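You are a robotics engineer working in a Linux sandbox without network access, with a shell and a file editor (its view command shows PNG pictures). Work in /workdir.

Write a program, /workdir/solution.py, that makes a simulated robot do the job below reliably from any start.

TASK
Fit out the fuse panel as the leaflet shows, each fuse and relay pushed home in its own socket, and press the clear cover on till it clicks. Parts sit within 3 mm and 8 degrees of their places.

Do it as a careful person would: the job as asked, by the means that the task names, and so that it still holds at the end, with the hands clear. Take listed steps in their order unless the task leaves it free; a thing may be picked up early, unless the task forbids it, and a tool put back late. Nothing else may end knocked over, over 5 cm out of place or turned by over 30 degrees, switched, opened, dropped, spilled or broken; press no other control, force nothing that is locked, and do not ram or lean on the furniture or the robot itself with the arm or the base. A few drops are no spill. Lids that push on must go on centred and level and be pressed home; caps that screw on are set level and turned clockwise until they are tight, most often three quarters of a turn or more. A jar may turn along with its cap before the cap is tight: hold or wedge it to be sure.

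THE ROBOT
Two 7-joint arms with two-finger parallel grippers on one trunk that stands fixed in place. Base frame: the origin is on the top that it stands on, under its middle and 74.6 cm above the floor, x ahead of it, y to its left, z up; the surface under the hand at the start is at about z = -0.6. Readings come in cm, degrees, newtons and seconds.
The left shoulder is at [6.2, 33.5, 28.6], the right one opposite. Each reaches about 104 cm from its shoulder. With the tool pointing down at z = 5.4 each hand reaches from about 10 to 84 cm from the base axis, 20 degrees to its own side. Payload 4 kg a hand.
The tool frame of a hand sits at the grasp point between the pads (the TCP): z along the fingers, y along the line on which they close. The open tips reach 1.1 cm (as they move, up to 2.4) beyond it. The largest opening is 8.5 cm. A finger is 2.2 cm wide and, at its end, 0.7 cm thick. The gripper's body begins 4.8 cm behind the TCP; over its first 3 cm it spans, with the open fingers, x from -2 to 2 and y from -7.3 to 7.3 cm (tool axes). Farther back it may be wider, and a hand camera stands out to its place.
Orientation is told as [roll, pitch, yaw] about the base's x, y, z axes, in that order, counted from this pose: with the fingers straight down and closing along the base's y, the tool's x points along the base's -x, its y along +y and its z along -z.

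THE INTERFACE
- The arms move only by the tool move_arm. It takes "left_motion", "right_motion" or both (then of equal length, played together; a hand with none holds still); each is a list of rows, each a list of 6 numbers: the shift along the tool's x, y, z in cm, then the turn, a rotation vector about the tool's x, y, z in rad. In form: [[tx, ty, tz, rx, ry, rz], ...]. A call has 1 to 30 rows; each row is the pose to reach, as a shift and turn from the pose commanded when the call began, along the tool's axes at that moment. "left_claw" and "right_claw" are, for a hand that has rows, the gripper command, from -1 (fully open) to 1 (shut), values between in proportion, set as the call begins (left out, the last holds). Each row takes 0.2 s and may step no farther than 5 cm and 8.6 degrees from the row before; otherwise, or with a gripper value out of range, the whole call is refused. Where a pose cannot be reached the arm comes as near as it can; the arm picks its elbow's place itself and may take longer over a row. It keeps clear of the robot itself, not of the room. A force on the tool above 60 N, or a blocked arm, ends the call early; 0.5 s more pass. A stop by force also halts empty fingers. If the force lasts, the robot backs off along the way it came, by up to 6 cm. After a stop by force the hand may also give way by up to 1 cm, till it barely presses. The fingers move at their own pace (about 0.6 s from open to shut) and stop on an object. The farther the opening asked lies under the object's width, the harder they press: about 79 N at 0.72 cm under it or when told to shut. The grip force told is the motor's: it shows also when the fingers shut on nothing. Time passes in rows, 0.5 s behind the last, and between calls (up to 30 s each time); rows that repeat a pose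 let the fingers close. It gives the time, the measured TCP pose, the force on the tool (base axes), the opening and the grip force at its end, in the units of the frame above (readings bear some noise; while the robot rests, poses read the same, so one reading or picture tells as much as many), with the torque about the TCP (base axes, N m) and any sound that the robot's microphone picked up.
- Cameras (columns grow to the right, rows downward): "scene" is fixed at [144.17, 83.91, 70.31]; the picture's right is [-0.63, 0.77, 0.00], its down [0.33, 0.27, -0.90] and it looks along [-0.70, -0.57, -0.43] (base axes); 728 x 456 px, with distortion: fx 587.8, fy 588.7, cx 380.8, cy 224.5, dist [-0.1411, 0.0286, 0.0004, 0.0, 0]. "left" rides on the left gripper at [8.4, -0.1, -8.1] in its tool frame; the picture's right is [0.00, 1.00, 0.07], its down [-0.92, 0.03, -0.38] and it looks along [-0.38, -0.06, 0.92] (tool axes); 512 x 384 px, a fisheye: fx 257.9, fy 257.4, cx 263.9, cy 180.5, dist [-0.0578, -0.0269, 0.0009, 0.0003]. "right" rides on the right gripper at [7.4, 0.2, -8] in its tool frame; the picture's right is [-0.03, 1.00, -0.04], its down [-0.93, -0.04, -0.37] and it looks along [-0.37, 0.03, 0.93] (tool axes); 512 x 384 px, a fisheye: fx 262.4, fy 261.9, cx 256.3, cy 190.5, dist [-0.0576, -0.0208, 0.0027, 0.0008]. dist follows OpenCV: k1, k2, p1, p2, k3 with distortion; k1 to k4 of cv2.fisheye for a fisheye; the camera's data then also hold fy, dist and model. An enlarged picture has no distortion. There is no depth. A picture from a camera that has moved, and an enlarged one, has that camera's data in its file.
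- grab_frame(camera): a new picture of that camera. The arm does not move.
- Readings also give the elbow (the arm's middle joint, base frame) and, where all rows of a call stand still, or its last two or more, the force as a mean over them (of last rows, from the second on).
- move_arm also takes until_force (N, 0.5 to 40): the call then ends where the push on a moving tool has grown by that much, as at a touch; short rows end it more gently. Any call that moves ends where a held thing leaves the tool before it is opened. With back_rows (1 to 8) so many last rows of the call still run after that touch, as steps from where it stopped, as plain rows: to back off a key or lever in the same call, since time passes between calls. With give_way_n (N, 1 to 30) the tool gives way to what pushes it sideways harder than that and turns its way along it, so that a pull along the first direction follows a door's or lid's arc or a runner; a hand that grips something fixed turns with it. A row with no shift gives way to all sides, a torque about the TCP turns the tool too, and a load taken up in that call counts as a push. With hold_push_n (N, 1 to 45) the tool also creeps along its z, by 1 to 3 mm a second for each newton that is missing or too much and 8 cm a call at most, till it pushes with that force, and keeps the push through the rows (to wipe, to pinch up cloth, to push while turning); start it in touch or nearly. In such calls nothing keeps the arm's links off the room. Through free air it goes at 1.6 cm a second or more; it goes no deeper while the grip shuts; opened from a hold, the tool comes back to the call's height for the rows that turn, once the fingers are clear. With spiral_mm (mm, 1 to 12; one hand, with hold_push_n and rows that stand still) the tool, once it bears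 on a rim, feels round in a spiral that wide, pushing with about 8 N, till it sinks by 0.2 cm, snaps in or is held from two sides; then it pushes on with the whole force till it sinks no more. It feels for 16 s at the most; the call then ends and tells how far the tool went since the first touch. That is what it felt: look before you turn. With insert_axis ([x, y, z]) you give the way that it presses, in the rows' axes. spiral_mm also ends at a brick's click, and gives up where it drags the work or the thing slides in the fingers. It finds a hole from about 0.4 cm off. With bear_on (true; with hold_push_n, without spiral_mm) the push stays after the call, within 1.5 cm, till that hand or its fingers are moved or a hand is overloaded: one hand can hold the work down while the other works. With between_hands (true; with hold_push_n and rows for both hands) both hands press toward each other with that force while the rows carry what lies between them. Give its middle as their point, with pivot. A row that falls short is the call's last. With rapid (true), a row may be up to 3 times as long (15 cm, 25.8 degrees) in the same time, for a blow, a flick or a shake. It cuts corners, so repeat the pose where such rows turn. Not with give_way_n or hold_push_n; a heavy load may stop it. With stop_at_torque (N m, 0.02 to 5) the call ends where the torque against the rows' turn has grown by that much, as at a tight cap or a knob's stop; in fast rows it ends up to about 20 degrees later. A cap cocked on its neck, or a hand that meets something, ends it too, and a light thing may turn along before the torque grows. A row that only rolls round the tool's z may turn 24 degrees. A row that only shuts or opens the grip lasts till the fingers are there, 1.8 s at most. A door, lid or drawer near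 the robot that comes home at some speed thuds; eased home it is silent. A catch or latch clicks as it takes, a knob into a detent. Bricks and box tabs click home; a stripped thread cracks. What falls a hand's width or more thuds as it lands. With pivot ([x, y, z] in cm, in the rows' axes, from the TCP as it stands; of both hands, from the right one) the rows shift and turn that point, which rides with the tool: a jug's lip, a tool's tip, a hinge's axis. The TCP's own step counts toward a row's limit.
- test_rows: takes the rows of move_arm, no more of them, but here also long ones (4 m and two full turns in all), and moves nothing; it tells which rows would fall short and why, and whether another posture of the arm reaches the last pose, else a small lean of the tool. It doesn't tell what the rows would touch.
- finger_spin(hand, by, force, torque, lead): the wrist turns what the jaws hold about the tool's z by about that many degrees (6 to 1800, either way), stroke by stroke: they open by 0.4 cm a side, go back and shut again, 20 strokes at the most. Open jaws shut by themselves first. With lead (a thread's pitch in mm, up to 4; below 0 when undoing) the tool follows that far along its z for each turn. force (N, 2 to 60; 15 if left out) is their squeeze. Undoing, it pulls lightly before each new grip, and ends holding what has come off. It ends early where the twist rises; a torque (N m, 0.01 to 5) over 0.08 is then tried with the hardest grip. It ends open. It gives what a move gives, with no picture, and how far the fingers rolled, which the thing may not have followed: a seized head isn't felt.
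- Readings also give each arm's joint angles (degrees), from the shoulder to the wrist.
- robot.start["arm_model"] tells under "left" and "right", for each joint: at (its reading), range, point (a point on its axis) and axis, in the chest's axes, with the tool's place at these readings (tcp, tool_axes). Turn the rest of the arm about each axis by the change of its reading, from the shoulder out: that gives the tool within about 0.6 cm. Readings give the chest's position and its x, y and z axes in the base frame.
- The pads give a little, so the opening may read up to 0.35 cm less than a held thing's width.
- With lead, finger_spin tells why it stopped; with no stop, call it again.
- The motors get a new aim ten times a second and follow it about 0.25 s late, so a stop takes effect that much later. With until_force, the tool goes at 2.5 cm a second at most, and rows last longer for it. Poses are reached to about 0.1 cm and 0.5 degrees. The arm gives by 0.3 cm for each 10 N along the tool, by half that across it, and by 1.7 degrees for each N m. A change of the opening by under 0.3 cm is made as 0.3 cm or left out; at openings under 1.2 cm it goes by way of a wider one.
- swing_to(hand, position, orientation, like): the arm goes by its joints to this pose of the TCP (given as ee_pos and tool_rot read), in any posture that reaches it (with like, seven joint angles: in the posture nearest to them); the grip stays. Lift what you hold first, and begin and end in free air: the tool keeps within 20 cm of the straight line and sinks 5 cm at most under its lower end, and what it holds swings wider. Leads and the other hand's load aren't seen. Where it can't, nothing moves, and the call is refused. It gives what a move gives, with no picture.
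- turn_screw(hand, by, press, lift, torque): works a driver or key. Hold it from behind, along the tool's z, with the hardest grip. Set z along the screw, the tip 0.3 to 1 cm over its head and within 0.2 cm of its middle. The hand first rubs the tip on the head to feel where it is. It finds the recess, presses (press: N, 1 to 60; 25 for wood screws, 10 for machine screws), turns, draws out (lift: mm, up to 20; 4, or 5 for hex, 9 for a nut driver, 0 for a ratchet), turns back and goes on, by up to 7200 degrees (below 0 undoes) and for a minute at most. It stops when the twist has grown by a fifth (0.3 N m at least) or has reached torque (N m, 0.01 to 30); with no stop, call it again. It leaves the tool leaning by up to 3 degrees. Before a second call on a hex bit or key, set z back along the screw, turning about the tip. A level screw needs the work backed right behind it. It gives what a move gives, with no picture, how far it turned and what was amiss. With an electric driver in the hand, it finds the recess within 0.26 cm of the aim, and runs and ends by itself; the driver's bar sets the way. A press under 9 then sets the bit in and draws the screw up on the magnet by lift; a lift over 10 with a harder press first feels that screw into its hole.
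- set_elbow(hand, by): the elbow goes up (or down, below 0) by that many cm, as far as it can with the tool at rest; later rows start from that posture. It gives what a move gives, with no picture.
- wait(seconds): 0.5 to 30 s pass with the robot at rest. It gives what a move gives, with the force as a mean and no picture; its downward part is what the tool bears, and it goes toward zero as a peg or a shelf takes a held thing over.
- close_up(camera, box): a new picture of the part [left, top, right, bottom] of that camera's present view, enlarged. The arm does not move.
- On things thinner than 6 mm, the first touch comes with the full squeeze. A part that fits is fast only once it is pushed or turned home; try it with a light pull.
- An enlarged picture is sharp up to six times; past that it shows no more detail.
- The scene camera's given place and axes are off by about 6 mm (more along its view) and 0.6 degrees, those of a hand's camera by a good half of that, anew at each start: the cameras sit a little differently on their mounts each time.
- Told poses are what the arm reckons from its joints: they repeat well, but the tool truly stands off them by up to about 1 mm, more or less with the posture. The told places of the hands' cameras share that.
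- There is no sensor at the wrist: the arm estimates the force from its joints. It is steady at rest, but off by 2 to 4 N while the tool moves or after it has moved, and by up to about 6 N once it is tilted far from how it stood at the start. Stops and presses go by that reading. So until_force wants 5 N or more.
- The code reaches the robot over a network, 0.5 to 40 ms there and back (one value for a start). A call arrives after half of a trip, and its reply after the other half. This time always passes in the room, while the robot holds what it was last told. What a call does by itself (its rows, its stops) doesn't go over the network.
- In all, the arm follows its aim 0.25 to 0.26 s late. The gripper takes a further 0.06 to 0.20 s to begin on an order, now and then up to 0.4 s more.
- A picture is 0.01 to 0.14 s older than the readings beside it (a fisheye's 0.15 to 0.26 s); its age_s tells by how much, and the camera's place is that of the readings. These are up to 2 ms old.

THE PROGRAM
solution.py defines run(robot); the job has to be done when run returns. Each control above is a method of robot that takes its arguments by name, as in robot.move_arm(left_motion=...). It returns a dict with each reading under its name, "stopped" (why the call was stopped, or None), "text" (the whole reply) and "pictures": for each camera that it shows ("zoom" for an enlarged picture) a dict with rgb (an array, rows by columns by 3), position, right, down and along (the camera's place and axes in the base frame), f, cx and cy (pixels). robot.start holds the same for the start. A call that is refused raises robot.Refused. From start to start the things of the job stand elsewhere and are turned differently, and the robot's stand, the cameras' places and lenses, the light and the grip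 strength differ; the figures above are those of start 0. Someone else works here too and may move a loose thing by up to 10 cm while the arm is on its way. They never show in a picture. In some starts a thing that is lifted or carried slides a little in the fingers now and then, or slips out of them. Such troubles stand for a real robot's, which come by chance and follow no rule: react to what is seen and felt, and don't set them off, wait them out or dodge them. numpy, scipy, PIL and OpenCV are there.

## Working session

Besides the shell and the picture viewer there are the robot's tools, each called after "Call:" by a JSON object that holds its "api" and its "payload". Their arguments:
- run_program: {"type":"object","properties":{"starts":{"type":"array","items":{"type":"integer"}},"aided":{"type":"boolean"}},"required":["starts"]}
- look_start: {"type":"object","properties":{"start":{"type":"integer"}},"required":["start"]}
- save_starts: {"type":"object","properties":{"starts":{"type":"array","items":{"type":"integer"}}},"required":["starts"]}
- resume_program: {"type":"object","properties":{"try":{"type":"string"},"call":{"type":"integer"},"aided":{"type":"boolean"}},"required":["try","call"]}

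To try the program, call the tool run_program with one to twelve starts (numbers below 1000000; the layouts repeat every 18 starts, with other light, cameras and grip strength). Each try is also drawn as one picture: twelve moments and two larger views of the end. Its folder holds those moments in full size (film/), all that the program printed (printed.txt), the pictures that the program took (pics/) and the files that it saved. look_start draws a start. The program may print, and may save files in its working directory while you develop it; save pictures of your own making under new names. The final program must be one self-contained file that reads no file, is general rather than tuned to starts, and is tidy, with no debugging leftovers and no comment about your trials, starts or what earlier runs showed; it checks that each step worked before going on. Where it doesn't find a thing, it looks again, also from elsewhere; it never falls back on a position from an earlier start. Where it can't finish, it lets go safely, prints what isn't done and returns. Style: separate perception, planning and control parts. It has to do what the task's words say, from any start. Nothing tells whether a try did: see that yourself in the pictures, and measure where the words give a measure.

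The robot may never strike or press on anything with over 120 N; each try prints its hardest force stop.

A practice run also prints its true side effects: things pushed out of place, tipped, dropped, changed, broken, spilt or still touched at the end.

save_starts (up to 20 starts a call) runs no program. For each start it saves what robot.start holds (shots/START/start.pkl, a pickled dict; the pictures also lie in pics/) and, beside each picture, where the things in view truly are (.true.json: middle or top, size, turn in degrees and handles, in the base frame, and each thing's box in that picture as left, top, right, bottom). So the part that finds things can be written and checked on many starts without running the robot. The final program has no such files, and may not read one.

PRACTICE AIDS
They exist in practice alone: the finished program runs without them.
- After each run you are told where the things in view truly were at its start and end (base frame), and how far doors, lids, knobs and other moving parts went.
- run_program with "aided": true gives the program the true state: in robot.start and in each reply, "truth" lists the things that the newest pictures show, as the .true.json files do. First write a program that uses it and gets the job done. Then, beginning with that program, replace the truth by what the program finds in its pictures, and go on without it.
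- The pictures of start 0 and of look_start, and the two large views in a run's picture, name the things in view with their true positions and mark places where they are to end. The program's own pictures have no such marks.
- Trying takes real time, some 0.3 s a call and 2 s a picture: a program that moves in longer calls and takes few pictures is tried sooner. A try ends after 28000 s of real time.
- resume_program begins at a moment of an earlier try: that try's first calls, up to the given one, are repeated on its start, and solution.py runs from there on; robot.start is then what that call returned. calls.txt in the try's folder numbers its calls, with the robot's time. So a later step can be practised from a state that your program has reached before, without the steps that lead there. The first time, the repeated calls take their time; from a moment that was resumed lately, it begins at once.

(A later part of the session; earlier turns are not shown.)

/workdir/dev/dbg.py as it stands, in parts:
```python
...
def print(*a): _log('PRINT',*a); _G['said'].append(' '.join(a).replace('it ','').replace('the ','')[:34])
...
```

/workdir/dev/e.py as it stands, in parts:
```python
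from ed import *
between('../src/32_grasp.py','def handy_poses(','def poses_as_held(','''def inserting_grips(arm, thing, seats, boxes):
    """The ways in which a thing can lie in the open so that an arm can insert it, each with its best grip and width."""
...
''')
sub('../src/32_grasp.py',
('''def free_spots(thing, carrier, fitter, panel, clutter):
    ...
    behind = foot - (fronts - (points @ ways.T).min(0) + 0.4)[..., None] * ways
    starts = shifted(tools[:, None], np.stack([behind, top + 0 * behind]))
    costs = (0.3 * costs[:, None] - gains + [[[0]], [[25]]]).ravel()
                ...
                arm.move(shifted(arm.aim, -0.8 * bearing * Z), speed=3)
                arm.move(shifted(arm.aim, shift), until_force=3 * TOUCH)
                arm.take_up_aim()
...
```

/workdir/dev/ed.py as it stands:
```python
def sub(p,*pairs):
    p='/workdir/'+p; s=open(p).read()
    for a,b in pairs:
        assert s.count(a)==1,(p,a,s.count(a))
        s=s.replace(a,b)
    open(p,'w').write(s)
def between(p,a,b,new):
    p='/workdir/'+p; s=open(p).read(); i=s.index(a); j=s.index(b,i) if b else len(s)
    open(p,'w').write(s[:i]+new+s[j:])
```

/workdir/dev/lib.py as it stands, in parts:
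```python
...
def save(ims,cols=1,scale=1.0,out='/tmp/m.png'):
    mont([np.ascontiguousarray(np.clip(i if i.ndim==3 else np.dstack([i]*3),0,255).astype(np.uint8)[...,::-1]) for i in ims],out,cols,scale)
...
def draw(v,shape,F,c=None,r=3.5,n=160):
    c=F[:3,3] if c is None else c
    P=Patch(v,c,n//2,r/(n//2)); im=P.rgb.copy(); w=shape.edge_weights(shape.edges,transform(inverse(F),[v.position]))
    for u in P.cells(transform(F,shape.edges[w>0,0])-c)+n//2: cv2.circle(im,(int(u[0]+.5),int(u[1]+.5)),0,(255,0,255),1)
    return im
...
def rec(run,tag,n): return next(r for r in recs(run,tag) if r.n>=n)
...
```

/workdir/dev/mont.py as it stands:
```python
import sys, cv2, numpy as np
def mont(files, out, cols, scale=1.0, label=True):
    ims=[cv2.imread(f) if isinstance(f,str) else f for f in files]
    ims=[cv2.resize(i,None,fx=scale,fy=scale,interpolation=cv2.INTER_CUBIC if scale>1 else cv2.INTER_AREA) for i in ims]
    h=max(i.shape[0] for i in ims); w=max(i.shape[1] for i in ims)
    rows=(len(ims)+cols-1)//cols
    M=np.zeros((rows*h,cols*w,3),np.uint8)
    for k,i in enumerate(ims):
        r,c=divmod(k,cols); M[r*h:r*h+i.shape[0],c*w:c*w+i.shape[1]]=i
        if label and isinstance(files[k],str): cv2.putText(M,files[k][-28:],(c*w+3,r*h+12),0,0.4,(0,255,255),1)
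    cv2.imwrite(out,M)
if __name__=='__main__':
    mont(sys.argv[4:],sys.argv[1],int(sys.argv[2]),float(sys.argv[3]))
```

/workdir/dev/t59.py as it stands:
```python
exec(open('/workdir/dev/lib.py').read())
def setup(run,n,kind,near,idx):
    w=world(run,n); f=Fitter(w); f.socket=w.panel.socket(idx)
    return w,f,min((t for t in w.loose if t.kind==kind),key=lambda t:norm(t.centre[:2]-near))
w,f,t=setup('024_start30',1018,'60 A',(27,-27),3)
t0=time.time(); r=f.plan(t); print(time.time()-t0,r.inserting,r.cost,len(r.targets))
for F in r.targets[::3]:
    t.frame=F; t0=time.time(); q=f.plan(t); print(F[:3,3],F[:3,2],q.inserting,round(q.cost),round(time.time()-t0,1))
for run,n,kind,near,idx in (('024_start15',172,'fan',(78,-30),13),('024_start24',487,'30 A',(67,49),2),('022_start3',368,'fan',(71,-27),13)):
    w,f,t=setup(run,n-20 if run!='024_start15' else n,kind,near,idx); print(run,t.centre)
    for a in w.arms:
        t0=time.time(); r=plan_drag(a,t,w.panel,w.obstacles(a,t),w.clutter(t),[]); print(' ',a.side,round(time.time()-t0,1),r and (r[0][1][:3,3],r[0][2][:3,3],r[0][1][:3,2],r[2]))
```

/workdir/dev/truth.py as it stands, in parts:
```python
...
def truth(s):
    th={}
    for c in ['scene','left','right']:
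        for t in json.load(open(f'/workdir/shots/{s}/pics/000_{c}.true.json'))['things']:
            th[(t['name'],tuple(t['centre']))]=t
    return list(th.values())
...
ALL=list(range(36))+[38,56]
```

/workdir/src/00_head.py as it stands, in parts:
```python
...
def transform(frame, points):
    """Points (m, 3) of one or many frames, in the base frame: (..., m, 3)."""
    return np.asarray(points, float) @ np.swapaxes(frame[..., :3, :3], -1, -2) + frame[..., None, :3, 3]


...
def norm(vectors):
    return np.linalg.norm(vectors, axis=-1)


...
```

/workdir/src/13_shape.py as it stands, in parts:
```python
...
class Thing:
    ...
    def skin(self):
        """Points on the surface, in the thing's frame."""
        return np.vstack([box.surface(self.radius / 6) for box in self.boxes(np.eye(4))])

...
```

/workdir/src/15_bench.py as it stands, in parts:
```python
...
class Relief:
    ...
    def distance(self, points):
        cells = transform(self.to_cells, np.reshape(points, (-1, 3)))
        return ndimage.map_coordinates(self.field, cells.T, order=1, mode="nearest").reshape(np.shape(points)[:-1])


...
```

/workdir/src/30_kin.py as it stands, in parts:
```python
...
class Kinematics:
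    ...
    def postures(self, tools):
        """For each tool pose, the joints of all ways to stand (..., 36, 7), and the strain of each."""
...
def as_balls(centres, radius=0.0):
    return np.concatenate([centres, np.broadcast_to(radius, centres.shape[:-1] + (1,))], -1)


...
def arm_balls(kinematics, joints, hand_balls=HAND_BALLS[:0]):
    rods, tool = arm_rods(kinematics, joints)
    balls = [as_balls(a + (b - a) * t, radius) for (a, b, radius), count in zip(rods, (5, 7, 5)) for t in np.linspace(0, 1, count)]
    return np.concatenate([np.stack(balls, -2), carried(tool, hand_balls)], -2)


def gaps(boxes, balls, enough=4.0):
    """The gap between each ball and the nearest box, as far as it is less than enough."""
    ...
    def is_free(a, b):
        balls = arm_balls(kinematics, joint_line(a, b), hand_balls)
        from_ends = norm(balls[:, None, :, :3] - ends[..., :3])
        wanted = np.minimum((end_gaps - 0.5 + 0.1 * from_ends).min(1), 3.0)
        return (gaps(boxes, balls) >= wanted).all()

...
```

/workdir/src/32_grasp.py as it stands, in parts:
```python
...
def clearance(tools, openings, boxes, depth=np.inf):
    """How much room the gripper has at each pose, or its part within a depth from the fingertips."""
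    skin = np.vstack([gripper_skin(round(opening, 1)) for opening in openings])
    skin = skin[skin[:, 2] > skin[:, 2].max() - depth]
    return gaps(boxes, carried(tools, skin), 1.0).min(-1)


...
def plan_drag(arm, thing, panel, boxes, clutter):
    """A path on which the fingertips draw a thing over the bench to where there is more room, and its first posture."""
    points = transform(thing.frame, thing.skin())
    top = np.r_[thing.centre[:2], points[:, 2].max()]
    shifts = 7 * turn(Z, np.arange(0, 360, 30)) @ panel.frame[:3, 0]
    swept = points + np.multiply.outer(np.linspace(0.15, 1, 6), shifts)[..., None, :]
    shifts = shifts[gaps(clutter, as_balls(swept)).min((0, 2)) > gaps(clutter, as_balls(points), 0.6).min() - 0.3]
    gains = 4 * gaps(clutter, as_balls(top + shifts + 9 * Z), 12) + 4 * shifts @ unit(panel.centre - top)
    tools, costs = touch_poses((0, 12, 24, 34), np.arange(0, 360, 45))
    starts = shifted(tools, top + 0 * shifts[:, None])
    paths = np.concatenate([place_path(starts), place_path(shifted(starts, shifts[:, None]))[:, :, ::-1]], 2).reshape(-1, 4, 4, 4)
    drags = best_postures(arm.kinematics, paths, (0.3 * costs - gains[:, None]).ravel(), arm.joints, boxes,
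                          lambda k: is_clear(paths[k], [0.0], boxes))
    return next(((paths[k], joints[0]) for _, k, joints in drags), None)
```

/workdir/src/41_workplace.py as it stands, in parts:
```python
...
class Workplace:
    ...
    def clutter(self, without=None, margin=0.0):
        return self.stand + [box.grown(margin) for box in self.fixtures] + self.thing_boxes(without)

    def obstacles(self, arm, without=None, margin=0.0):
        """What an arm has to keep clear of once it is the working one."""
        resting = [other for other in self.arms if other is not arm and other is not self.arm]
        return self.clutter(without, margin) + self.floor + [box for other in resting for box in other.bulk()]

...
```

```bash
cd /workdir && sed -i "s#between('../src#between('src#; s#sub('../src#sub('src#; s#until_force=3 \* TOUCH#until_force=2 * TOUCH#" dev/e.py && (cd dev && python e.py) && python dev/t59.py
```

```text
1.8231379985809326 False 2.9937386138481354 28
[ 19.424 -26.707  -0.639] [0.866 0.5   0.   ] True 24 0.7
[ 42.03  -24.199  -0.639] [0. 1. 0.] True 25 0.8
[ 12.365 -18.832  -0.639] [0.5   0.866 0.   ] True 30 0.8
[ 42.234 -20.466  -0.639] [-1.  0.  0.] True 26 0.9
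[ 46.172 -16.936  -0.639] [-0.5    0.866  0.   ] True 30 1.0
[ 42.438 -16.732  -0.639] [0. 1. 0.] True 26 0.8
[16.712 -7.835 -0.639] [0.866 0.5   0.   ] False 4 1.8
[ 45.967 -20.67   -0.639] [-0.5    0.866  0.   ] True 26 0.8
[ 26.891 -27.116  -0.639] [-0.866  0.5    0.   ] True 31 0.7
[ 16.507 -11.569  -0.639] [0.5   0.866 0.   ] False 4 1.8
024_start15 [ 78.371 -30.624   0.328]
  left 0.5 None
  right 1.6 None
024_start24 [66.736 49.652 -0.144]
  left 1.1 (array([66.736, 49.652,  2.671]), array([60.177, 52.097,  2.671]), array([ 0.,  0., -1.]), np.True_)
  right 0.2 None
022_start3 [ 73.645 -19.762   0.275]
  left 0.4 (array([ 69.101, -19.546,   2.782]), array([ 76.101, -19.492,   2.782]), array([ 0.28 , -0.484, -0.829]), np.False_)
  right 0.6 (array([ 69.86 , -19.792,   2.468]), array([ 76.86 , -19.737,   2.468]), array([ 0.,  0., -1.]), np.False_)
```

```bash
cd /workdir && sed -i 's/touch_poses((0, 12, 24, 34), np.arange(0, 360, 45))/touch_poses((0, 12, 24, 35, 46, 57), np.arange(0, 360, 45))/' src/32_grasp.py && sed -i 's/^for F in r.targets\[::3\]/for F in r.targets[:0]/' dev/t59.py && python dev/t59.py; grep -n "def leaning" -A8 src/*.py | cut -d- -f3-
```

```text
1.8035380840301514 False 2.9937386138481354 28
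024_start15 [ 78.371 -30.624   0.328]
  left 0.9 None
  right 2.6 None
024_start24 [66.736 49.652 -0.144]
  left 1.3 (array([66.736, 49.652,  2.671]), array([60.177, 52.097,  2.671]), array([ 0.,  0., -1.]), np.True_)
  right 0.3 None
022_start3 [ 73.645 -19.762   0.275]
  left 0.9 (array([ 69.088, -19.505,   2.777]), array([ 76.088, -19.451,   2.777]), array([ 0.287, -0.497, -0.819]), np.False_)
  right 0.8 (array([ 69.86 , -19.792,   2.468]), array([ 76.86 , -19.737,   2.468]), array([ 0.,  0., -1.]), np.False_)
src/31_views.py:8:def leaning(leans_deg, count=8):
    """Directions that lean from straight up by these angles, all round."""
    lean, azimuth = np.radians(grid(leans_deg, np.arange(count) * 360 / count)).T
    directions = np.c_[np.sin(lean) * np.cos(azimuth), np.sin(lean) * np.sin(azimuth), np.cos(lean)]
    return np.unique(directions.round(6) + 0.0, axis=0)


def view_poses(camera_place, target, wanted_side, distances, leans_deg=(0, 12, 24, 36, 46)):
    """Tool poses that put the target before the camera, and what each costs for its wrong side or distance."""
```

```bash
cd /workdir && cat > dev/t60.py <<'E'
exec(open('/workdir/dev/t59.py').read().split("w,f,t=setup")[0])
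w,f,t=setup('024_start15',172,'fan',(78,-30),13)
_bp=best_postures
def best_postures(kin,paths,costs,now,boxes,is_free):
    J,S=kin.postures(paths); ok=np.isfinite(S.max(1)).any(1); print('paths',len(paths),'reach',ok.sum(), np.unique((paths[:,2,:3,3]-paths[:,1,:3,3]).round(0),axis=0)[:,:2].tolist())
    I=np.flatnonzero(ok); c=np.array([clearance(paths[k,1],[0.],boxes) for k in I])
    for k,cc in sorted(zip(I,c),key=lambda x:-x[1])[:6]:
        ways=np.flatnonzero(np.isfinite(S[k].max(0))); gap=gaps(boxes,arm_balls(kin,J[k][:,ways])).min((0,2))
        print(k,round(cc,2),is_free(k),gap.max().round(1),paths[k,1,:3,2],paths[k,1,:3,3])
    print((c>0).sum()); return iter(())
for a in w.arms: plan_drag(a,t,w.panel,w.obstacles(a,t),w.clutter(t),[])
P=transform(t.frame,t.skin()); print(gaps(w.clutter(t),as_balls(P)).min(),[round(float(b.distance(t.centre)),1) for b in w.clutter(t) if b.distance(t.centre)<8])
E
python dev/t60.py
```

```text
paths 5856 reach 69 [[0.0, 7.0], [3.0, -6.0], [4.0, 6.0], [6.0, -4.0], [6.0, 3.0], [7.0, -0.0]]
3424 -0.6 False 4.0 [ 0.419 -0.726 -0.545] [ 77.753 -29.476   3.893]
3425 -0.6 False 4.0 [ 0.419 -0.726 -0.545] [ 77.753 -29.476   3.893]
3430 -0.6 False 4.0 [ 0.419 -0.726 -0.545] [ 77.382 -29.656   3.847]
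3431 -0.6 False 4.0 [ 0.419 -0.726 -0.545] [ 77.382 -29.656   3.847]
3436 -0.6 False 4.0 [ 0.419 -0.726 -0.545] [ 78.208 -29.116   3.764]
3437 -0.6 False 4.0 [ 0.419 -0.726 -0.545] [ 78.208 -29.116   3.764]
0
paths 5856 reach 2242 [[0.0, 7.0], [3.0, -6.0], [4.0, 6.0], [6.0, -4.0], [6.0, 3.0], [7.0, -0.0]]
1176 0.33 False 1.3 [ 0.104 -0.18  -0.978] [ 77.125 -26.735   2.706]
3768 -0.05 False 0.8 [ 0.287 -0.497 -0.819] [ 78.682 -29.937   4.119]
3769 -0.05 False 4.0 [ 0.287 -0.497 -0.819] [ 78.682 -29.937   4.119]
3770 -0.05 False 4.0 [ 0.287 -0.497 -0.819] [ 78.682 -29.937   4.119]
3772 -0.05 False 4.0 [ 0.287 -0.497 -0.819] [ 78.682 -29.937   4.119]
3773 -0.05 False 4.0 [ 0.287 -0.497 -0.819] [ 78.682 -29.937   4.119]
1
0.14363354444503784 [1.8]
```

```bash
cd /workdir && sed -i 's/np.stack(\[behind, top + 0 \* behind\])/np.stack(np.broadcast_arrays(behind, top + 0.45 * ways))/' src/32_grasp.py && python dev/t59.py; python dev/t60.py | tail -9; cat > dev/t61.py <<'E'
exec(open('/workdir/dev/lib.py').read())
import truth as TT
print(open('/workdir/dev/truth.py').read()[:900])
E
python dev/t61.py
```

```text
1.8390827178955078 False 2.9937386138481354 28
024_start15 [ 78.371 -30.624   0.328]
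  left 0.9 None
  right 1.5 (array([ 78.706, -29.487,   4.119]), array([ 79.09 , -22.498,   4.119]), array([ 0.287, -0.497, -0.819]), np.True_)
024_start24 [66.736 49.652 -0.144]
  left 1.3 (array([66.315, 49.809,  2.671]), array([59.756, 52.255,  2.671]), array([ 0.,  0., -1.]), np.True_)
  right 0.3 None
022_start3 [ 73.645 -19.762   0.275]
  left 0.8 (array([ 69.088, -19.505,   2.777]), array([ 76.088, -19.451,   2.777]), array([ 0.287, -0.497, -0.819]), np.False_)
  right 0.8 (array([ 69.86 , -19.792,   2.468]), array([ 76.86 , -19.737,   2.468]), array([ 0.,  0., -1.]), np.False_)
paths 5856 reach 2222 [[0.0, 7.0], [3.0, -6.0], [4.0, 6.0], [6.0, -4.0], [6.0, 3.0], [7.0, -0.0]]
1176 0.33 False 1.3 [ 0.104 -0.18  -0.978] [ 77.125 -26.735   2.706]
3772 0.3 True 4.0 [ 0.287 -0.497 -0.819] [ 78.928 -29.56    4.119]
3769 0.26 False 4.0 [ 0.287 -0.497 -0.819] [ 79.058 -30.183   4.119]
3773 0.2 True 4.0 [ 0.287 -0.497 -0.819] [ 78.706 -29.487   4.119]
3768 0.1 False 0.8 [ 0.287 -0.497 -0.819] [ 78.885 -30.338   4.119]
3578 0.09 True 4.0 [ 0.36  -0.623 -0.695] [ 78.886 -29.536   3.987]
7
0.14363354444503784 [1.8]
import json,pickle,numpy as np
def truth(s):
    th={}
    for c in ['scene','left','right']:
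        for t in json.load(open(f'/workdir/shots/{s}/pics/000_{c}.true.json'))['things']:
            th[(t['name'],tuple(t['centre']))]=t
    return list(th.values())
def start(s): return pickle.load(open(f'/workdir/shots/{s}/start.pkl','rb'))
ALL=list(range(36))+[38,56]
```

```bash
cd /workdir && sed -n '1,/^class Part/p' src/13_shape.py | head -120; sed -n '/^class Cover/,$p' src/13_shape.py
```

```text
# ======================================================================================
# Perception: the pose of a thing of known shape, from its edges in one or more views
# ======================================================================================

def spread(low, high, spacing):
    count = max(int(round((high - low) / spacing)), 1)
    return low + (high - low) * (np.arange(count) + 0.5) / count


def box_edges(centre, half, spacing):
    """Samples of a box's edges: point, direction and the normals of the two faces, (n, 4, 3)."""
    edges = []
    for (along, a, b), way_a, way_b in itertools.product(((X, Y, Z), (Y, Z, X), (Z, X, Y)), (1, -1), (1, -1)):
        corner = centre + (way_a * a + way_b * b) * half
        reach = 0.92 * along @ half
        edges += [(corner + along * t, along, way_a * a, way_b * b) for t in spread(-reach, reach, spacing)]
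    return np.array(edges)


class Thing:
    """Something to be fitted. Its frame is at the middle of the body that the fingers take, z up as fitted."""

    def __init__(self, kind, half, rounding, hue=0.0):
        self.kind, self.half, self.rounding, self.hue = kind, half, rounding, hue
        self.is_fuse = kind in FUSES
        self.frame, self.quality, self.horn_evidence = None, 0.0, 0.0
        self.faces = np.array([((normal + np.roll(np.abs(normal), 1) * a + np.roll(np.abs(normal), 2) * b) * half, normal)
                               for normal in np.vstack([np.eye(3), -np.eye(3)]) for a, b in grid(*[[-0.6, 0.6]] * 2)])
        self.coarse_edges, self.edges = (np.vstack([box_edges(0 * Z, half - rounding, spacing), self.other_edges(spacing)])
                                         for spacing in (0.5, 0.2))

    @property
    def centre(self):
        return self.frame[:3, 3]

    def seat(self, socket, depth):
        """The pose in which the thing has entered a socket by a depth; at its full stroke it is home."""
        return socket @ pose(position=(-self.tip - depth) * Z)

    def tip_in(self, socket):
        """Where the lower end is, in a socket's frame."""
        return transform(inverse(socket) @ self.frame, [self.tip * Z])[0]

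    def skin(self):
        """Points on the surface, in the thing's frame."""
        return np.vstack([box.surface(self.radius / 6) for box in self.boxes(np.eye(4))])

    def hidden(self, points, eyes):
        """Whether the body stands between points and eyes, all in the thing's frame."""
        rays = eyes - points + 1e-9
        a, b = (-self.half - points) / rays, (self.half - points) / rays
        return np.maximum(np.minimum(a, b).max(-1), 0) < np.maximum(a, b).min(-1)

    def edge_weights(self, edges, eyes):
        """1 for an edge on the outline, less for one between two faces in view, 0 for a hidden one."""
        rays = eyes - edges[:, 0]
        facing = ((rays * edges[:, 2]).sum(-1) > 0).astype(int) + ((rays * edges[:, 3]).sum(-1) > 0)
        weights = np.array([0.0, 1.0, 0.4])[facing]
        pin = ~edges[:, 2].any(1)
        weights[..., pin] = ~self.hidden(edges[pin, 0], eyes)
        return weights


class Part(Thing):
class Cover(Thing):
    """The clear cover. Its body is the handle, which runs along y."""
    radius, cell = 13.5, 0.2

    def __init__(self, scale):
        half, self.shell = np.multiply((0.69, 3.0, 0.85), scale), np.multiply((7.32, 10.12, 1.95), scale)
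        self.tip, self.stroke = -half[2] - 2 * self.shell[2], LEDGE_DEPTH * scale
        self.pin_spots = np.zeros((0, 3))
        self.rests = [pose(position=-self.tip * Z)]
        super().__init__("cover", half, 0.3)

    def other_edges(self, spacing):
        return box_edges((self.tip + self.shell[2]) * Z, self.shell, 3 * spacing)

    def boxes(self, frame):
        return [Box(frame, self.half), Box(frame @ pose(position=(self.tip + self.shell[2]) * Z), self.shell)]


def edge_channels(rgb):
    logs = np.log(rgb.astype(np.float32) + 30)
    mean = logs.mean(-1, keepdims=True)
    return 0.6 * mean + 1.6 * (logs - mean)


class Patch:
    """The picture of the surroundings of a point, square to the line of sight, in cells of one size."""

    def __init__(self, view, centre, cells, cell):
        self.centre, self.cell, self.eye = centre, cell, view.position
        self.distance = norm(centre - self.eye)
        along = unit(centre - self.eye)
        right = unit(np.cross(view.frame[:3, 1], along))
        self.axes = np.stack([right, np.cross(along, right), along], -1)
        steps = np.arange(-3 * cells - 1, 3 * cells + 2) * cell / 3
        rgb, shown = view.sample(view.rgb, sheet(pose(self.axes, centre), steps, steps))
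        self.rgb = cv2.resize(rgb, (2 * cells + 1,) * 2, interpolation=cv2.INTER_AREA)
        self.shown = shown[1::3, 1::3]

    def cells(self, offsets):
        local = offsets @ self.axes
        return local[..., :2] / (1 + local[..., 2:] / self.distance) / self.cell

    def edges(self):
        """Edge strength times the cosine and the sine of twice the edge's direction."""
        channels = edge_channels(self.rgb)
        dx, dy = cv2.Scharr(channels, -1, 1, 0) / 16, cv2.Scharr(channels, -1, 0, 1) / 16
        level = cv2.dilate((dx * dx + dy * dy).sum(-1), np.ones((3, 3))) + 0.07 ** 2
        return [1.4 * cv2.GaussianBlur(a.sum(-1) / level * self.shown, (0, 0), 0.7) for a in (dy * dy - dx * dx, -2 * dx * dy)]


def unhidden(points, eye, solids):
    """Whether the points are in view past solids that stand close to them."""
    rays = points + np.multiply.outer([0.1, 0.4, 0.8, 1.3, 1.9, 2.6, 3.5, 4.5], unit(eye - points))
    return gaps(solids, as_balls(rays), 0.1).min(0) > -0.03


def match_scores(view, part, axes, centres, solids=()):
    """How well the shape explains the view, for each orientation (rows) and place (columns)."""
    middle, cell = centres.mean(0), part.cell
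    window, reach = int(part.radius / cell), int(1.15 * norm(centres - middle).max() / cell) + 1
    patch = Patch(view, middle, window + reach, cell)
    colours = Colours(view, patch.rgb)
    layers = np.array(patch.edges() + [colours.body(part) * patch.shown, colours.pale * patch.shown], np.float32)
    side = layers.shape[1]

    def indices(points, layer):
        cells = np.clip(np.rint(patch.cells(points @ np.swapaxes(axes, 1, 2))), -window, window).astype(int) + side // 2
        return (layer * side + cells[..., 1]) * side + cells[..., 0]

    def in_view(points):
        return unhidden(middle + points @ np.swapaxes(axes, 1, 2), patch.eye, solids) if solids else 1

    eyes = ((patch.eye - middle) @ axes)[:, None]
    edges = part.coarse_edges
    along = edges[:, 1] @ np.swapaxes(axes, 1, 2) @ patch.axes[:, :2]
    angle = 2 * np.arctan2(along[..., 1], along[..., 0])
    seen = part.edge_weights(edges, eyes) * in_view(edges[:, 0])
    on_edges = seen * norm(along)
    areas = part.half.prod() / np.abs(part.faces[:, 1] @ part.half) * in_view(part.faces[:, 0])
    on_body = 1.2 * areas * np.maximum((unit(eyes - part.faces[:, 0]) * part.faces[:, 1]).sum(-1), 0)
    on_pins = ~part.hidden(part.pin_spots, eyes) * in_view(part.pin_spots) * (0.15 + 0.85 * np.abs(unit(eyes)[..., 0]))
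    weights = np.hstack([on_edges * np.cos(angle), on_edges * np.sin(angle), on_body, on_pins]).astype(np.float32)
    places = np.hstack([indices(points, layer) for layer, points in
                        enumerate((edges[:, 0], edges[:, 0], part.faces[:, 0], part.pin_spots))])
    used, columns = np.unique(places.ravel(), return_inverse=True)
    templates = csr_matrix((weights.ravel(), columns, np.arange(len(axes) + 1) * weights.shape[1]))
    templates.eliminate_zeros()
    shifts = np.clip(np.rint(patch.cells(centres - middle)), -reach, reach).astype(int) @ [1, side]
    shifts, which = np.unique(shifts, return_inverse=True)
    full = (np.hstack([on_edges * seen, 0 * seen, on_body, on_pins]) * patch.shown.ravel()[places % side ** 2]).sum(1) + 8
    return (templates @ layers.ravel()[used[:, None] + shifts] / np.float32(full[:, None]))[:, which]


def best_matches(views, part, axes, centres, count):
    """The best few clearly different poses among all these orientations at all these places."""
    scores = sum(match_scores(view, part, axes, centres) for view in views) / len(views)
    places, best = scores.argmax(1), scores.max(1)
    matches = []
    while len(matches) < count and best.max() > -1:
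        index = best.argmax()
        matches.append((best[index], pose(axes[index], centres[places[index]])))
        alike = np.einsum("nij,ij->nj", axes, axes[index])
        best[(np.abs(alike[:, 0]) > 0.9) & (alike[:, 2] > 0.9)] = -1
    return matches


def edge_misses(view, channels, part, frame, reach, solids):
    """For the edge samples in view: their places, normals, how far off the picture has them, and their weights."""
    edges = part.edges
    weights = part.edge_weights(edges, transform(inverse(frame), [view.position]))
    points, rays = transform(frame, edges[:, 0]), transform(frame, edges[:, 0]) - view.position
    normals = np.cross(edges[:, 1] @ frame[:3, :3].T, unit(rays))
    lengths, normals = norm(normals), unit(normals)
    outward = (unit(edges[:, 2] + edges[:, 3]) @ frame[:3, :3].T * normals).sum(1)
    rounding = part.rounding * (np.abs(edges[:, 0]) < part.half).all(1)
    points = points + normals * (rounding * np.where(weights == 1, np.sign(outward), outward))[:, None]
    keep = (weights > 0) & (lengths > 0.25) & unhidden(points, view.position, solids)
    points, normals = points[keep], normals[keep]
    grain = max(norm(rays).mean() / view.focal[0], 0.03)
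    offsets = np.arange(-reach - 2 * grain, reach + 2.01 * grain, grain / 2)
    profiles, shown = view.sample(channels, points[:, None] + normals[:, None] * offsets[:, None])
    slopes = 5 * norm(ndimage.gaussian_filter1d(profiles, 1.3, axis=1, order=1, mode="nearest"))
    crests = slopes == ndimage.maximum_filter1d(slopes, 3, axis=1)
    merit = crests * slopes / (slopes + 0.15) * np.exp(-0.7 * (offsets / (reach + grain)) ** 2)
    near = np.abs(np.arange(len(offsets)) - merit.argmax(1)[:, None]) <= 1
    misses, contrast = peak(slopes * near, offsets)
    return points, normals, misses, weights[keep] ** 2 * lengths[keep] * shown.all(1), ramp(contrast, 0.02, 0.08), grain


def refine(views, part, frame, freedom, axes=np.eye(3), solids=()):
    """Moves a pose onto the edges in the views; returns it and the share of its edges that are there.

    The freedom tells how far it may be off along and about the given axes, in cm and degrees.
    """
    channels = [edge_channels(view.rgb) for view in views]
    stiffness = np.kron(np.eye(2), axes.T) / np.r_[freedom[:3], np.radians(freedom[3:])][:, None]
    moved = np.zeros(6)
    for reach in (0.3, 0.2, 0.12, 0.08, 0.08):
        rows, wanted, shares = [stiffness], [-stiffness @ moved], []
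        for view, image in zip(views, channels):
            points, normals, misses, weights, found, grain = edge_misses(view, image, part, frame, reach, solids)
            trust = np.sqrt(weights * found / (1 + (misses / (0.4 * reach)) ** 2)) / grain
            rows.append(np.hstack([normals, np.cross(points - frame[:3, 3], normals)]) * trust[:, None])
            wanted.append(misses * trust)
            shares.append((weights * found * ramp(np.abs(misses), 0.06 + 0.6 * grain, 0.02 + 0.3 * grain)).sum() / max(weights.sum(), 20))
        step = np.linalg.lstsq(np.vstack(rows), np.concatenate(wanted), rcond=None)[0]
        frame = pose(rotation(step[3:]) @ frame[:3, :3], frame[:3, 3] + step[:3])
        moved += step
    return frame, np.mean(shares)


def isolation(view, part, frame):
    """The share of the body's outline beyond which its colour does not go on."""
    patch = Patch(view, frame[:3, 3], 36, 0.1)
    corners = patch.cells(grid(*[[-1, 1]] * 3) * part.half @ frame[:3, :3].T) + 36
    body = cv2.fillConvexPoly(np.zeros((73, 73), np.uint8), cv2.convexHull(np.rint(corners).astype(np.int32)), 1)
    beyond = ndimage.distance_transform_edt(1 - body) - ndimage.distance_transform_edt(body)
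    channels = edge_channels(patch.rgb)
    own = np.median(channels[beyond < -1], 0)
    return ramp(norm(channels[(beyond > 3) & (beyond < 7)] - own), 0.1, 0.25).mean()


def print_agreement(views, part, frame):
    """The share of the faces in view that look as they should: the top printed, the others plain."""
    spots = grid(*[np.linspace(-0.6, 0.6, 13)] * 2)
    plane = np.c_[spots, np.ones(len(spots))]
    agreements, weights = [0.5], [0.1]
    for view, normal in itertools.product(views, np.vstack([np.eye(3), -np.eye(3)])):
        points = transform(frame, (normal + spots @ np.eye(3)[normal == 0]) * part.half)
        facing = unit(view.position - points.mean(0)) @ frame[:3, :3] @ normal
        if facing > 0.25:
            logs = np.log(view.sample(view.rgb, points)[0].mean(-1) + 20)
            printed = ramp(np.std(logs - plane @ np.linalg.lstsq(plane, logs, rcond=None)[0]), 0.03, 0.09)
            agreements.append(printed if normal[2] > 0 else 1 - printed)
            weights.append(facing)
    return np.average(agreements, weights=weights)


def best_fit(views, part, frames, freedom, solids=()):
    """Refines each pose and returns the best one's quality, from 0 to about 1, and the pose."""
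    fits = []
    solids = [solid for solid in solids if solid.distance(frames[0][:3, 3]) < part.radius + 4]
    for frame in frames:
        frame, share = refine(views, part, frame, freedom, solids=solids)
        match = np.mean([match_scores(view, part, frame[None, :3, :3], frame[None, :3, 3], solids) for view in views])
        isolated = np.mean([isolation(view, part, frame) for view in views])
        overlap = -min([solid.distance(transform(frame, part.skin())).min() for solid in solids], default=0)
        printing = 1 if part.kind == "cover" else 0.75 + 0.27 * print_agreement(views, part, frame)
        fits.append(((share + match) / 2 * min(isolated + 0.15, 1) * ramp(overlap, 1.2, 0.25) * printing, frame))
    return max(fits, key=lambda fit: fit[0])


def all_orientations(step_deg=13):
    """Evenly spread orientations, without the half turn about z that leaves a part the same."""
    count = int(41253 / step_deg ** 2)
    tilts = turn(Z, 137.508 * np.arange(count)) @ turn(Y, np.degrees(np.arccos(np.linspace(1, -1, count))))
    return (tilts[:, None] @ turn(Z, spread(0, 180, step_deg))).reshape(-1, 3, 3)


def both_ways_round(frames):
    """The poses, and the same poses turned by half a turn about their z, which leaves a thing the same."""
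    frames = np.reshape(frames, (-1, 4, 4))
    return np.vstack([frames, frames @ pose(turn(Z, 180))])


def look_alikes(part, frame):
    """The poses in which the body fills about the same room, with the pins on any side."""
    turns = Rotation.create_group("O").as_matrix()
    turns = turns[(np.abs(np.abs(turns) @ part.half - part.half).max(1) < 0.25) & (turns[..., 0].sum(1) > 0)]
    return frame @ pose(turns)


def fit_lying(views, part, spot, level, solids, reach=1.2):
    """The best pose of a thing that lies squarely at a level near a spot."""
    steps, frames = np.arange(-reach, reach + 0.01, 0.125), []
    yaws = turn(Z, spread(0, 360, min(6, 30 / part.radius)))
    for rest in part.rests:
        centres = grid(spot[0] + steps, spot[1] + steps, [level + rest[2, 3]])
        frames += [frame for _, frame in best_matches(views, part, yaws @ rest[:3, :3], centres, 2)]
    return best_fit(views, part, frames, (1, 1, 0.004, 0.1, 0.1, 20), solids)


def fit_anyhow(views, part, spot, solids, reach=1.4):
    """The best pose of a part that may stand or lean in any way near a spot."""
    offsets, freedom = grid(*[np.arange(-reach, reach + 0.01, 0.2)] * 3), (1, 1, 0.5, 20, 20, 20)
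    matches = best_matches(views, part, all_orientations(), spot + offsets[norm(offsets) < 1.15 * reach], 10)
    _, frame = best_fit(views, part, [frame for _, frame in matches], freedom, solids)
    _, frame = best_fit(views, part, look_alikes(part, frame), freedom, solids)
    nudges = np.vstack([0 * Z, np.eye(3), -np.eye(3)])
    return best_fit(views, part, pose(turn(nudges, 9) @ frame[:3, :3], frame[:3, 3] + 0.18 * np.cross(Z, nudges)), freedom, solids)


def lying_or_leaning(lying_fit, leaning_fit, lead):
    """The fit that is to be believed: the free one only if it is a different pose, and better by a lead."""
    alike = any(np.less(difference(way, leaning_fit[1]), (0.3, 5)).all() for way in both_ways_round(lying_fit[1]))
    if alike:
        return max(lying_fit[0], leaning_fit[0]), lying_fit[1]
    return leaning_fit if leaning_fit[0] > lying_fit[0] + lead else lying_fit


def fit_in_hand(views, part, tool, grip):
    """The share of a held thing's edges that are seen, and its pose; it may have slid or turned between the pads.

    A turn, or a shift along the line of sight, hardly shows, so it is believed only where nothing else fits.
    """
    frame, closing = tool @ inverse(grip), tool[:3, 1]
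    across = unit(np.cross(closing, frame[:3, 3] - views[0].position))
    axes = np.stack([across, closing, np.cross(across, closing)], -1)

    def best(shifts, turns_deg, freedom):
        fits = [refine(views, part, pose(turn(closing, degrees) @ frame[:3, :3], frame[:3, 3] + shift * across), freedom, axes)
                for shift, degrees in grid(shifts, turns_deg)]
        return max(fits, key=lambda fit: fit[1] - np.dot(difference(fit[0], frame), (0.06, 0.002)))[::-1]

    shifts = [0] if part.kind == "cover" else [0, -0.45, 0.45]
    straight = best(shifts, [0], (0.3, 0.03, 0.02, 0.3, 0.3, 0.3))
    return straight if straight[0] > 0.5 else best(shifts, (0, -14, 14), (0.3, 0.03, 0.2, 0.3, 5, 0.3))
```

```bash
cd /workdir && cat src/14_find.py; cat > dev/t61.py <<'E'
exec(open('/workdir/dev/lib.py').read())
r=rec('024_start15','inspect',73); print([t for t in r.truth if norm(t['centre']-r.F[:3,3])<3])
save([draw(v,r.thing,r.F,n=240) for v in r.views],3)
n=0
for s in ALL:
    for t in truth(s):
        if abs(t['tilt']-90)>35: print(s,t['name'][:12],t['tilt'],t['centre'])
E
python dev/t61.py
```

```text
# ======================================================================================
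# Perception: finding the loose parts and telling them apart
# ======================================================================================

Face = collections.namedtuple("Face", "view spot kind hue")
LEAST_QUALITY = 0.38
PRINT_CELL = 0.025


def apparent_size(view, mask, spot):
    """Area, width and length of a patch of the picture that lies at a spot, square to the line of sight."""
    across = np.linalg.svd((spot - view.position)[:, None])[0][:, 1:]
    to_cm = np.linalg.inv(view.project(spot + across.T) - view.project(spot))
    points = np.float32(np.argwhere(mask)[:, ::-1] @ to_cm)
    return len(points) * abs(np.linalg.det(to_cm)), *sorted(cv2.minAreaRect(points)[1])


def faces_in(view, level):
    """Evenly coloured patches that have the size of a part or of the cover's handle."""
    rgb = cv2.GaussianBlur(view.rgb, (0, 0), 0.9)
    channels, colours = edge_channels(rgb), Colours(view, rgb)
    even = sum(cv2.Scharr(channels, -1, *way) ** 2 for way in ((1, 0), (0, 1))).sum(-1) < 1.3 ** 2
    sorts = (("20 A", even * colours.vivid, 1.0, (1.5, 4.2)), ("fan", even * colours.dark, 2.0, (1.5, 4.6)),
             ("horn", even * colours.pale, 2.0, (1.5, 5.2)), ("cover", colours.dark, 4.7, (4.5, 7.5)),
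             ("cover", even * (1 - colours.vivid - colours.pale), 5.0, (3.9, 7.0)))
    for kind, mask, height, lengths in sorts:
        _, labels, stats, middles = cv2.connectedComponentsWithStats(np.uint8(mask > 0.5), connectivity=4)
        for k in np.flatnonzero(stats[1:, 4] > 20) + 1:
            if stats[k, 4] < 6000 and view.shows(np.cumsum(stats[k, :4].reshape(2, 2), 0), 3).all():
                spot, inside = view.on_level(middles[k], level + height), labels == k
                area, short, long = apparent_size(view, inside, spot)
                if 0.7 < area < 14 and short > 0.45 and lengths[0] < long < lengths[1] and (kind != "cover" or long > 1.8 * short):
                    yield Face(view, spot, kind, colours.mean_hue(inside))


def seed_groups(views, level):
    """The faces of all views, grouped by place and colour; the best attested group comes first."""
    faces = [face for view in views for face in faces_in(view, level)]
    alike = np.array([[a.kind == b.kind and norm(a.spot - b.spot) < 1.9 and (a.kind not in FUSES or hue_gap(a.hue, b.hue) < 14)
                       for a in faces] for b in faces])
    while alike.any():
        members = np.flatnonzero(alike[alike.sum(1).argmax()])
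        alike[members] = alike[:, members] = False
        yield [faces[k] for k in members]


def measure_hue(views, part):
    """A fuse's hue, where possible from the faces that the light does not wash out."""
    hues, weights = [], []
    for view in views:
        colours = Colours(view, Patch(view, part.centre, 15, 0.1).rgb)
        hues.append((colours.hue - part.hue + 180) % 360 - 180)
        weights.append((colours.vivid > 0.9) * np.where(colours.washed_out, 0.01, 1) * (np.abs(hues[-1]) < 55))
    hues, weights = np.ravel(hues), np.ravel(weights)
    order = hues.argsort()
    return part.hue + hues[order][np.searchsorted(weights[order].cumsum(), weights.sum() / 2)] * (weights.sum() > 0)


def is_pale(views, part):
    """Goes by the face that looks upward most: the sides of a pale relay may lie in deep shade."""
    normals = np.vstack([np.eye(3), -np.eye(3)])
    normal = normals[(normals @ part.frame[2, :3]).argmax()]
    middle = transform(part.frame, [normal * part.half])[0]
    return np.median([Colours(view, Patch(view, middle, 5, 0.1).rgb).light for view in views]) > -0.18


def may_be(thing, kind):
    """Whether a face or a thing has about the colour of a kind."""
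    if thing.kind in FUSES and kind in FUSES:
        return hue_gap(thing.hue, HUES_DEG[kind]) < 40
    return thing.kind == kind or {thing.kind, kind} == set(PALE_RELAYS)


def has_own_hue(thing, casts_deg):
    """Whether a fuse's hue is nearer to that of its rating than to any other."""
    hue = thing.hue - np.mean(casts_deg)
    return not thing.is_fuse or min(FUSES, key=lambda kind: hue_gap(hue, HUES_DEG[kind]) - 3 * (kind == thing.kind)) == thing.kind


def find_things(views, kinds, panel, solids, on_panel=False, region=None):
    """All that lies on the bench, or on the panel, beside the known solids and looks like one of the kinds."""
    level, found = panel.centre[2] if on_panel else panel.bench, []
    for group in seed_groups(views, level):
        face, spot = group[0], np.mean([face.spot for face in group], 0)
        showing = list(dict.fromkeys(face.view for face in group))
        beside_panel = panel.boxes()[0].distance(np.r_[spot[:2], panel.bench + 1])
        in_region = (beside_panel < 1.0 if on_panel else beside_panel > 0.3) and (not region or region.distance(spot) < 0)
        explained = any(norm(spot - thing.centre) < 2.3 and thing.quality > 0.5 and may_be(face, thing.kind) for thing in found)
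        explained |= any(solid.distance(spot) < -1.5 for solid in solids)
        attested = len(showing) >= 0.3 * sum(view.shows(view.project(spot), 25) for view in views)
        kind = next((kind for kind in kinds if may_be(face, kind)), None)
        if explained or not (in_region and attested and kind):
            continue
        thing = Cover(panel.scale) if kind == "cover" else Part(kind, panel.scale, face.hue)
        fit = fit_lying(showing[:3], thing, spot, level, solids)
        if fit[0] < 0.57 and kind != "cover" and len(showing) > 1:
            leaning_fit = fit_anyhow(showing[:3], thing, spot + 0.4 * Z, solids)
            fit = lying_or_leaning(fit, leaning_fit, 0.04)
        thing.quality, thing.frame = fit
        if thing.quality > LEAST_QUALITY and (kind not in RELAYS or is_pale(showing, thing) == (kind in PALE_RELAYS)):
            thing.hue = measure_hue(showing, thing)
            found.append(thing)
    return found


def choose_parts(candidates, kinds, casts_deg):
    """Picks the best candidate for each of the kinds, as far as there is one, and names it so.

    All hues may be off by one of the given casts.
    """
    distinct = []
    for thing in sorted(candidates, key=lambda thing: -thing.quality):
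        if thing.quality > LEAST_QUALITY and all(norm(thing.centre - other.centre) > 1.9 for other in distinct):
            distinct.append(thing)

    def fitness(thing, kind, cast_deg):
        if thing.is_fuse and kind in FUSES:
            return max(1 - (hue_gap(thing.hue, HUES_DEG[kind] + cast_deg) / 40) ** 2, 0)
        if {thing.kind, kind} <= set(PALE_RELAYS):
            return min(1 + 2 * thing.horn_evidence * (1 if kind == "horn" else -1), 1.2)
        return thing.kind == kind

    choices = []
    for cast_deg in casts_deg:
        merits = np.reshape([thing.quality * fitness(thing, kind, cast_deg) for thing in distinct for kind in kinds], (-1, len(kinds)))
        rows, columns = linear_sum_assignment(-merits)
        choices.append((merits[rows, columns].sum(), [(r, c) for r, c in zip(rows, columns) if merits[r, c] > 0.3]))
    pairs = max(choices)[1]
    for row, column in pairs:
        distinct[row].kind = kinds[column]
    return [distinct[row] for row, _ in pairs]


def relay_word(views, panel, index):
    """The word on a socket's label, at the size at which it is printed on the relay."""
    xs, ys = np.arange(-0.9, 0.91, PRINT_CELL) / 0.71, np.arange(0.25, -0.26, -PRINT_CELL) / 0.71
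    view = label_views(views, panel, index)[0]
    return view.sample(view.grey(), panel.place(sheet(pose(position=SOCKETS[index] - 2.02 * Y), xs, ys)))[0]


def horn_evidence(views, relay, words):
    """Above zero if a pale relay is the horn's: by the word on its top or, failing that, faintly by its whiteness."""
    steps = np.arange(-1.6, 1.61, PRINT_CELL) * relay.half[0] / 1.2
    tops = [view.sample(view.grey(), sheet(relay.frame @ pose(turn(Z, degrees)), steps, -steps, relay.half[2]))[0]
            for view in views for degrees in range(0, 360, 90)]
    pump, horn = (max(-cv2.matchTemplate(top, words[kind], cv2.TM_CCOEFF_NORMED).min() for top in tops) for kind in PALE_RELAYS)
    if max(pump, horn) > 0.68:
        return horn - pump
    return 0.1 * (np.mean([np.percentile(Colours(view, Patch(view, relay.centre, 12, 0.1).rgb).light, 90) for view in views]) - 0.38)
[{'name': 'twenty amp blade fuse', 'centre': [33.1, 5.4, 1.3], 'size': [0.9, 2.9, 3.3], 'yaw': 175.0, 'tilt': 0, 'foot_top_z': [-0.4, 3.0]}]
0 horn relay 0 [52.0, -10.2, 1.1]
9 twenty amp b 49 [35.5, 13.5, 0.8]
15 twenty amp b 0 [33.1, 5.4, 1.3]
16 thirty amp b 51 [50.7, -13.5, 0.6]
18 horn relay 0 [52.5, -10.2, 1.1]
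27 twenty amp b 48 [35.5, 13.3, 0.8]
33 twenty amp b 0 [33.1, 5.4, 1.3]
34 thirty amp b 51 [51.0, -13.5, 0.6]
```

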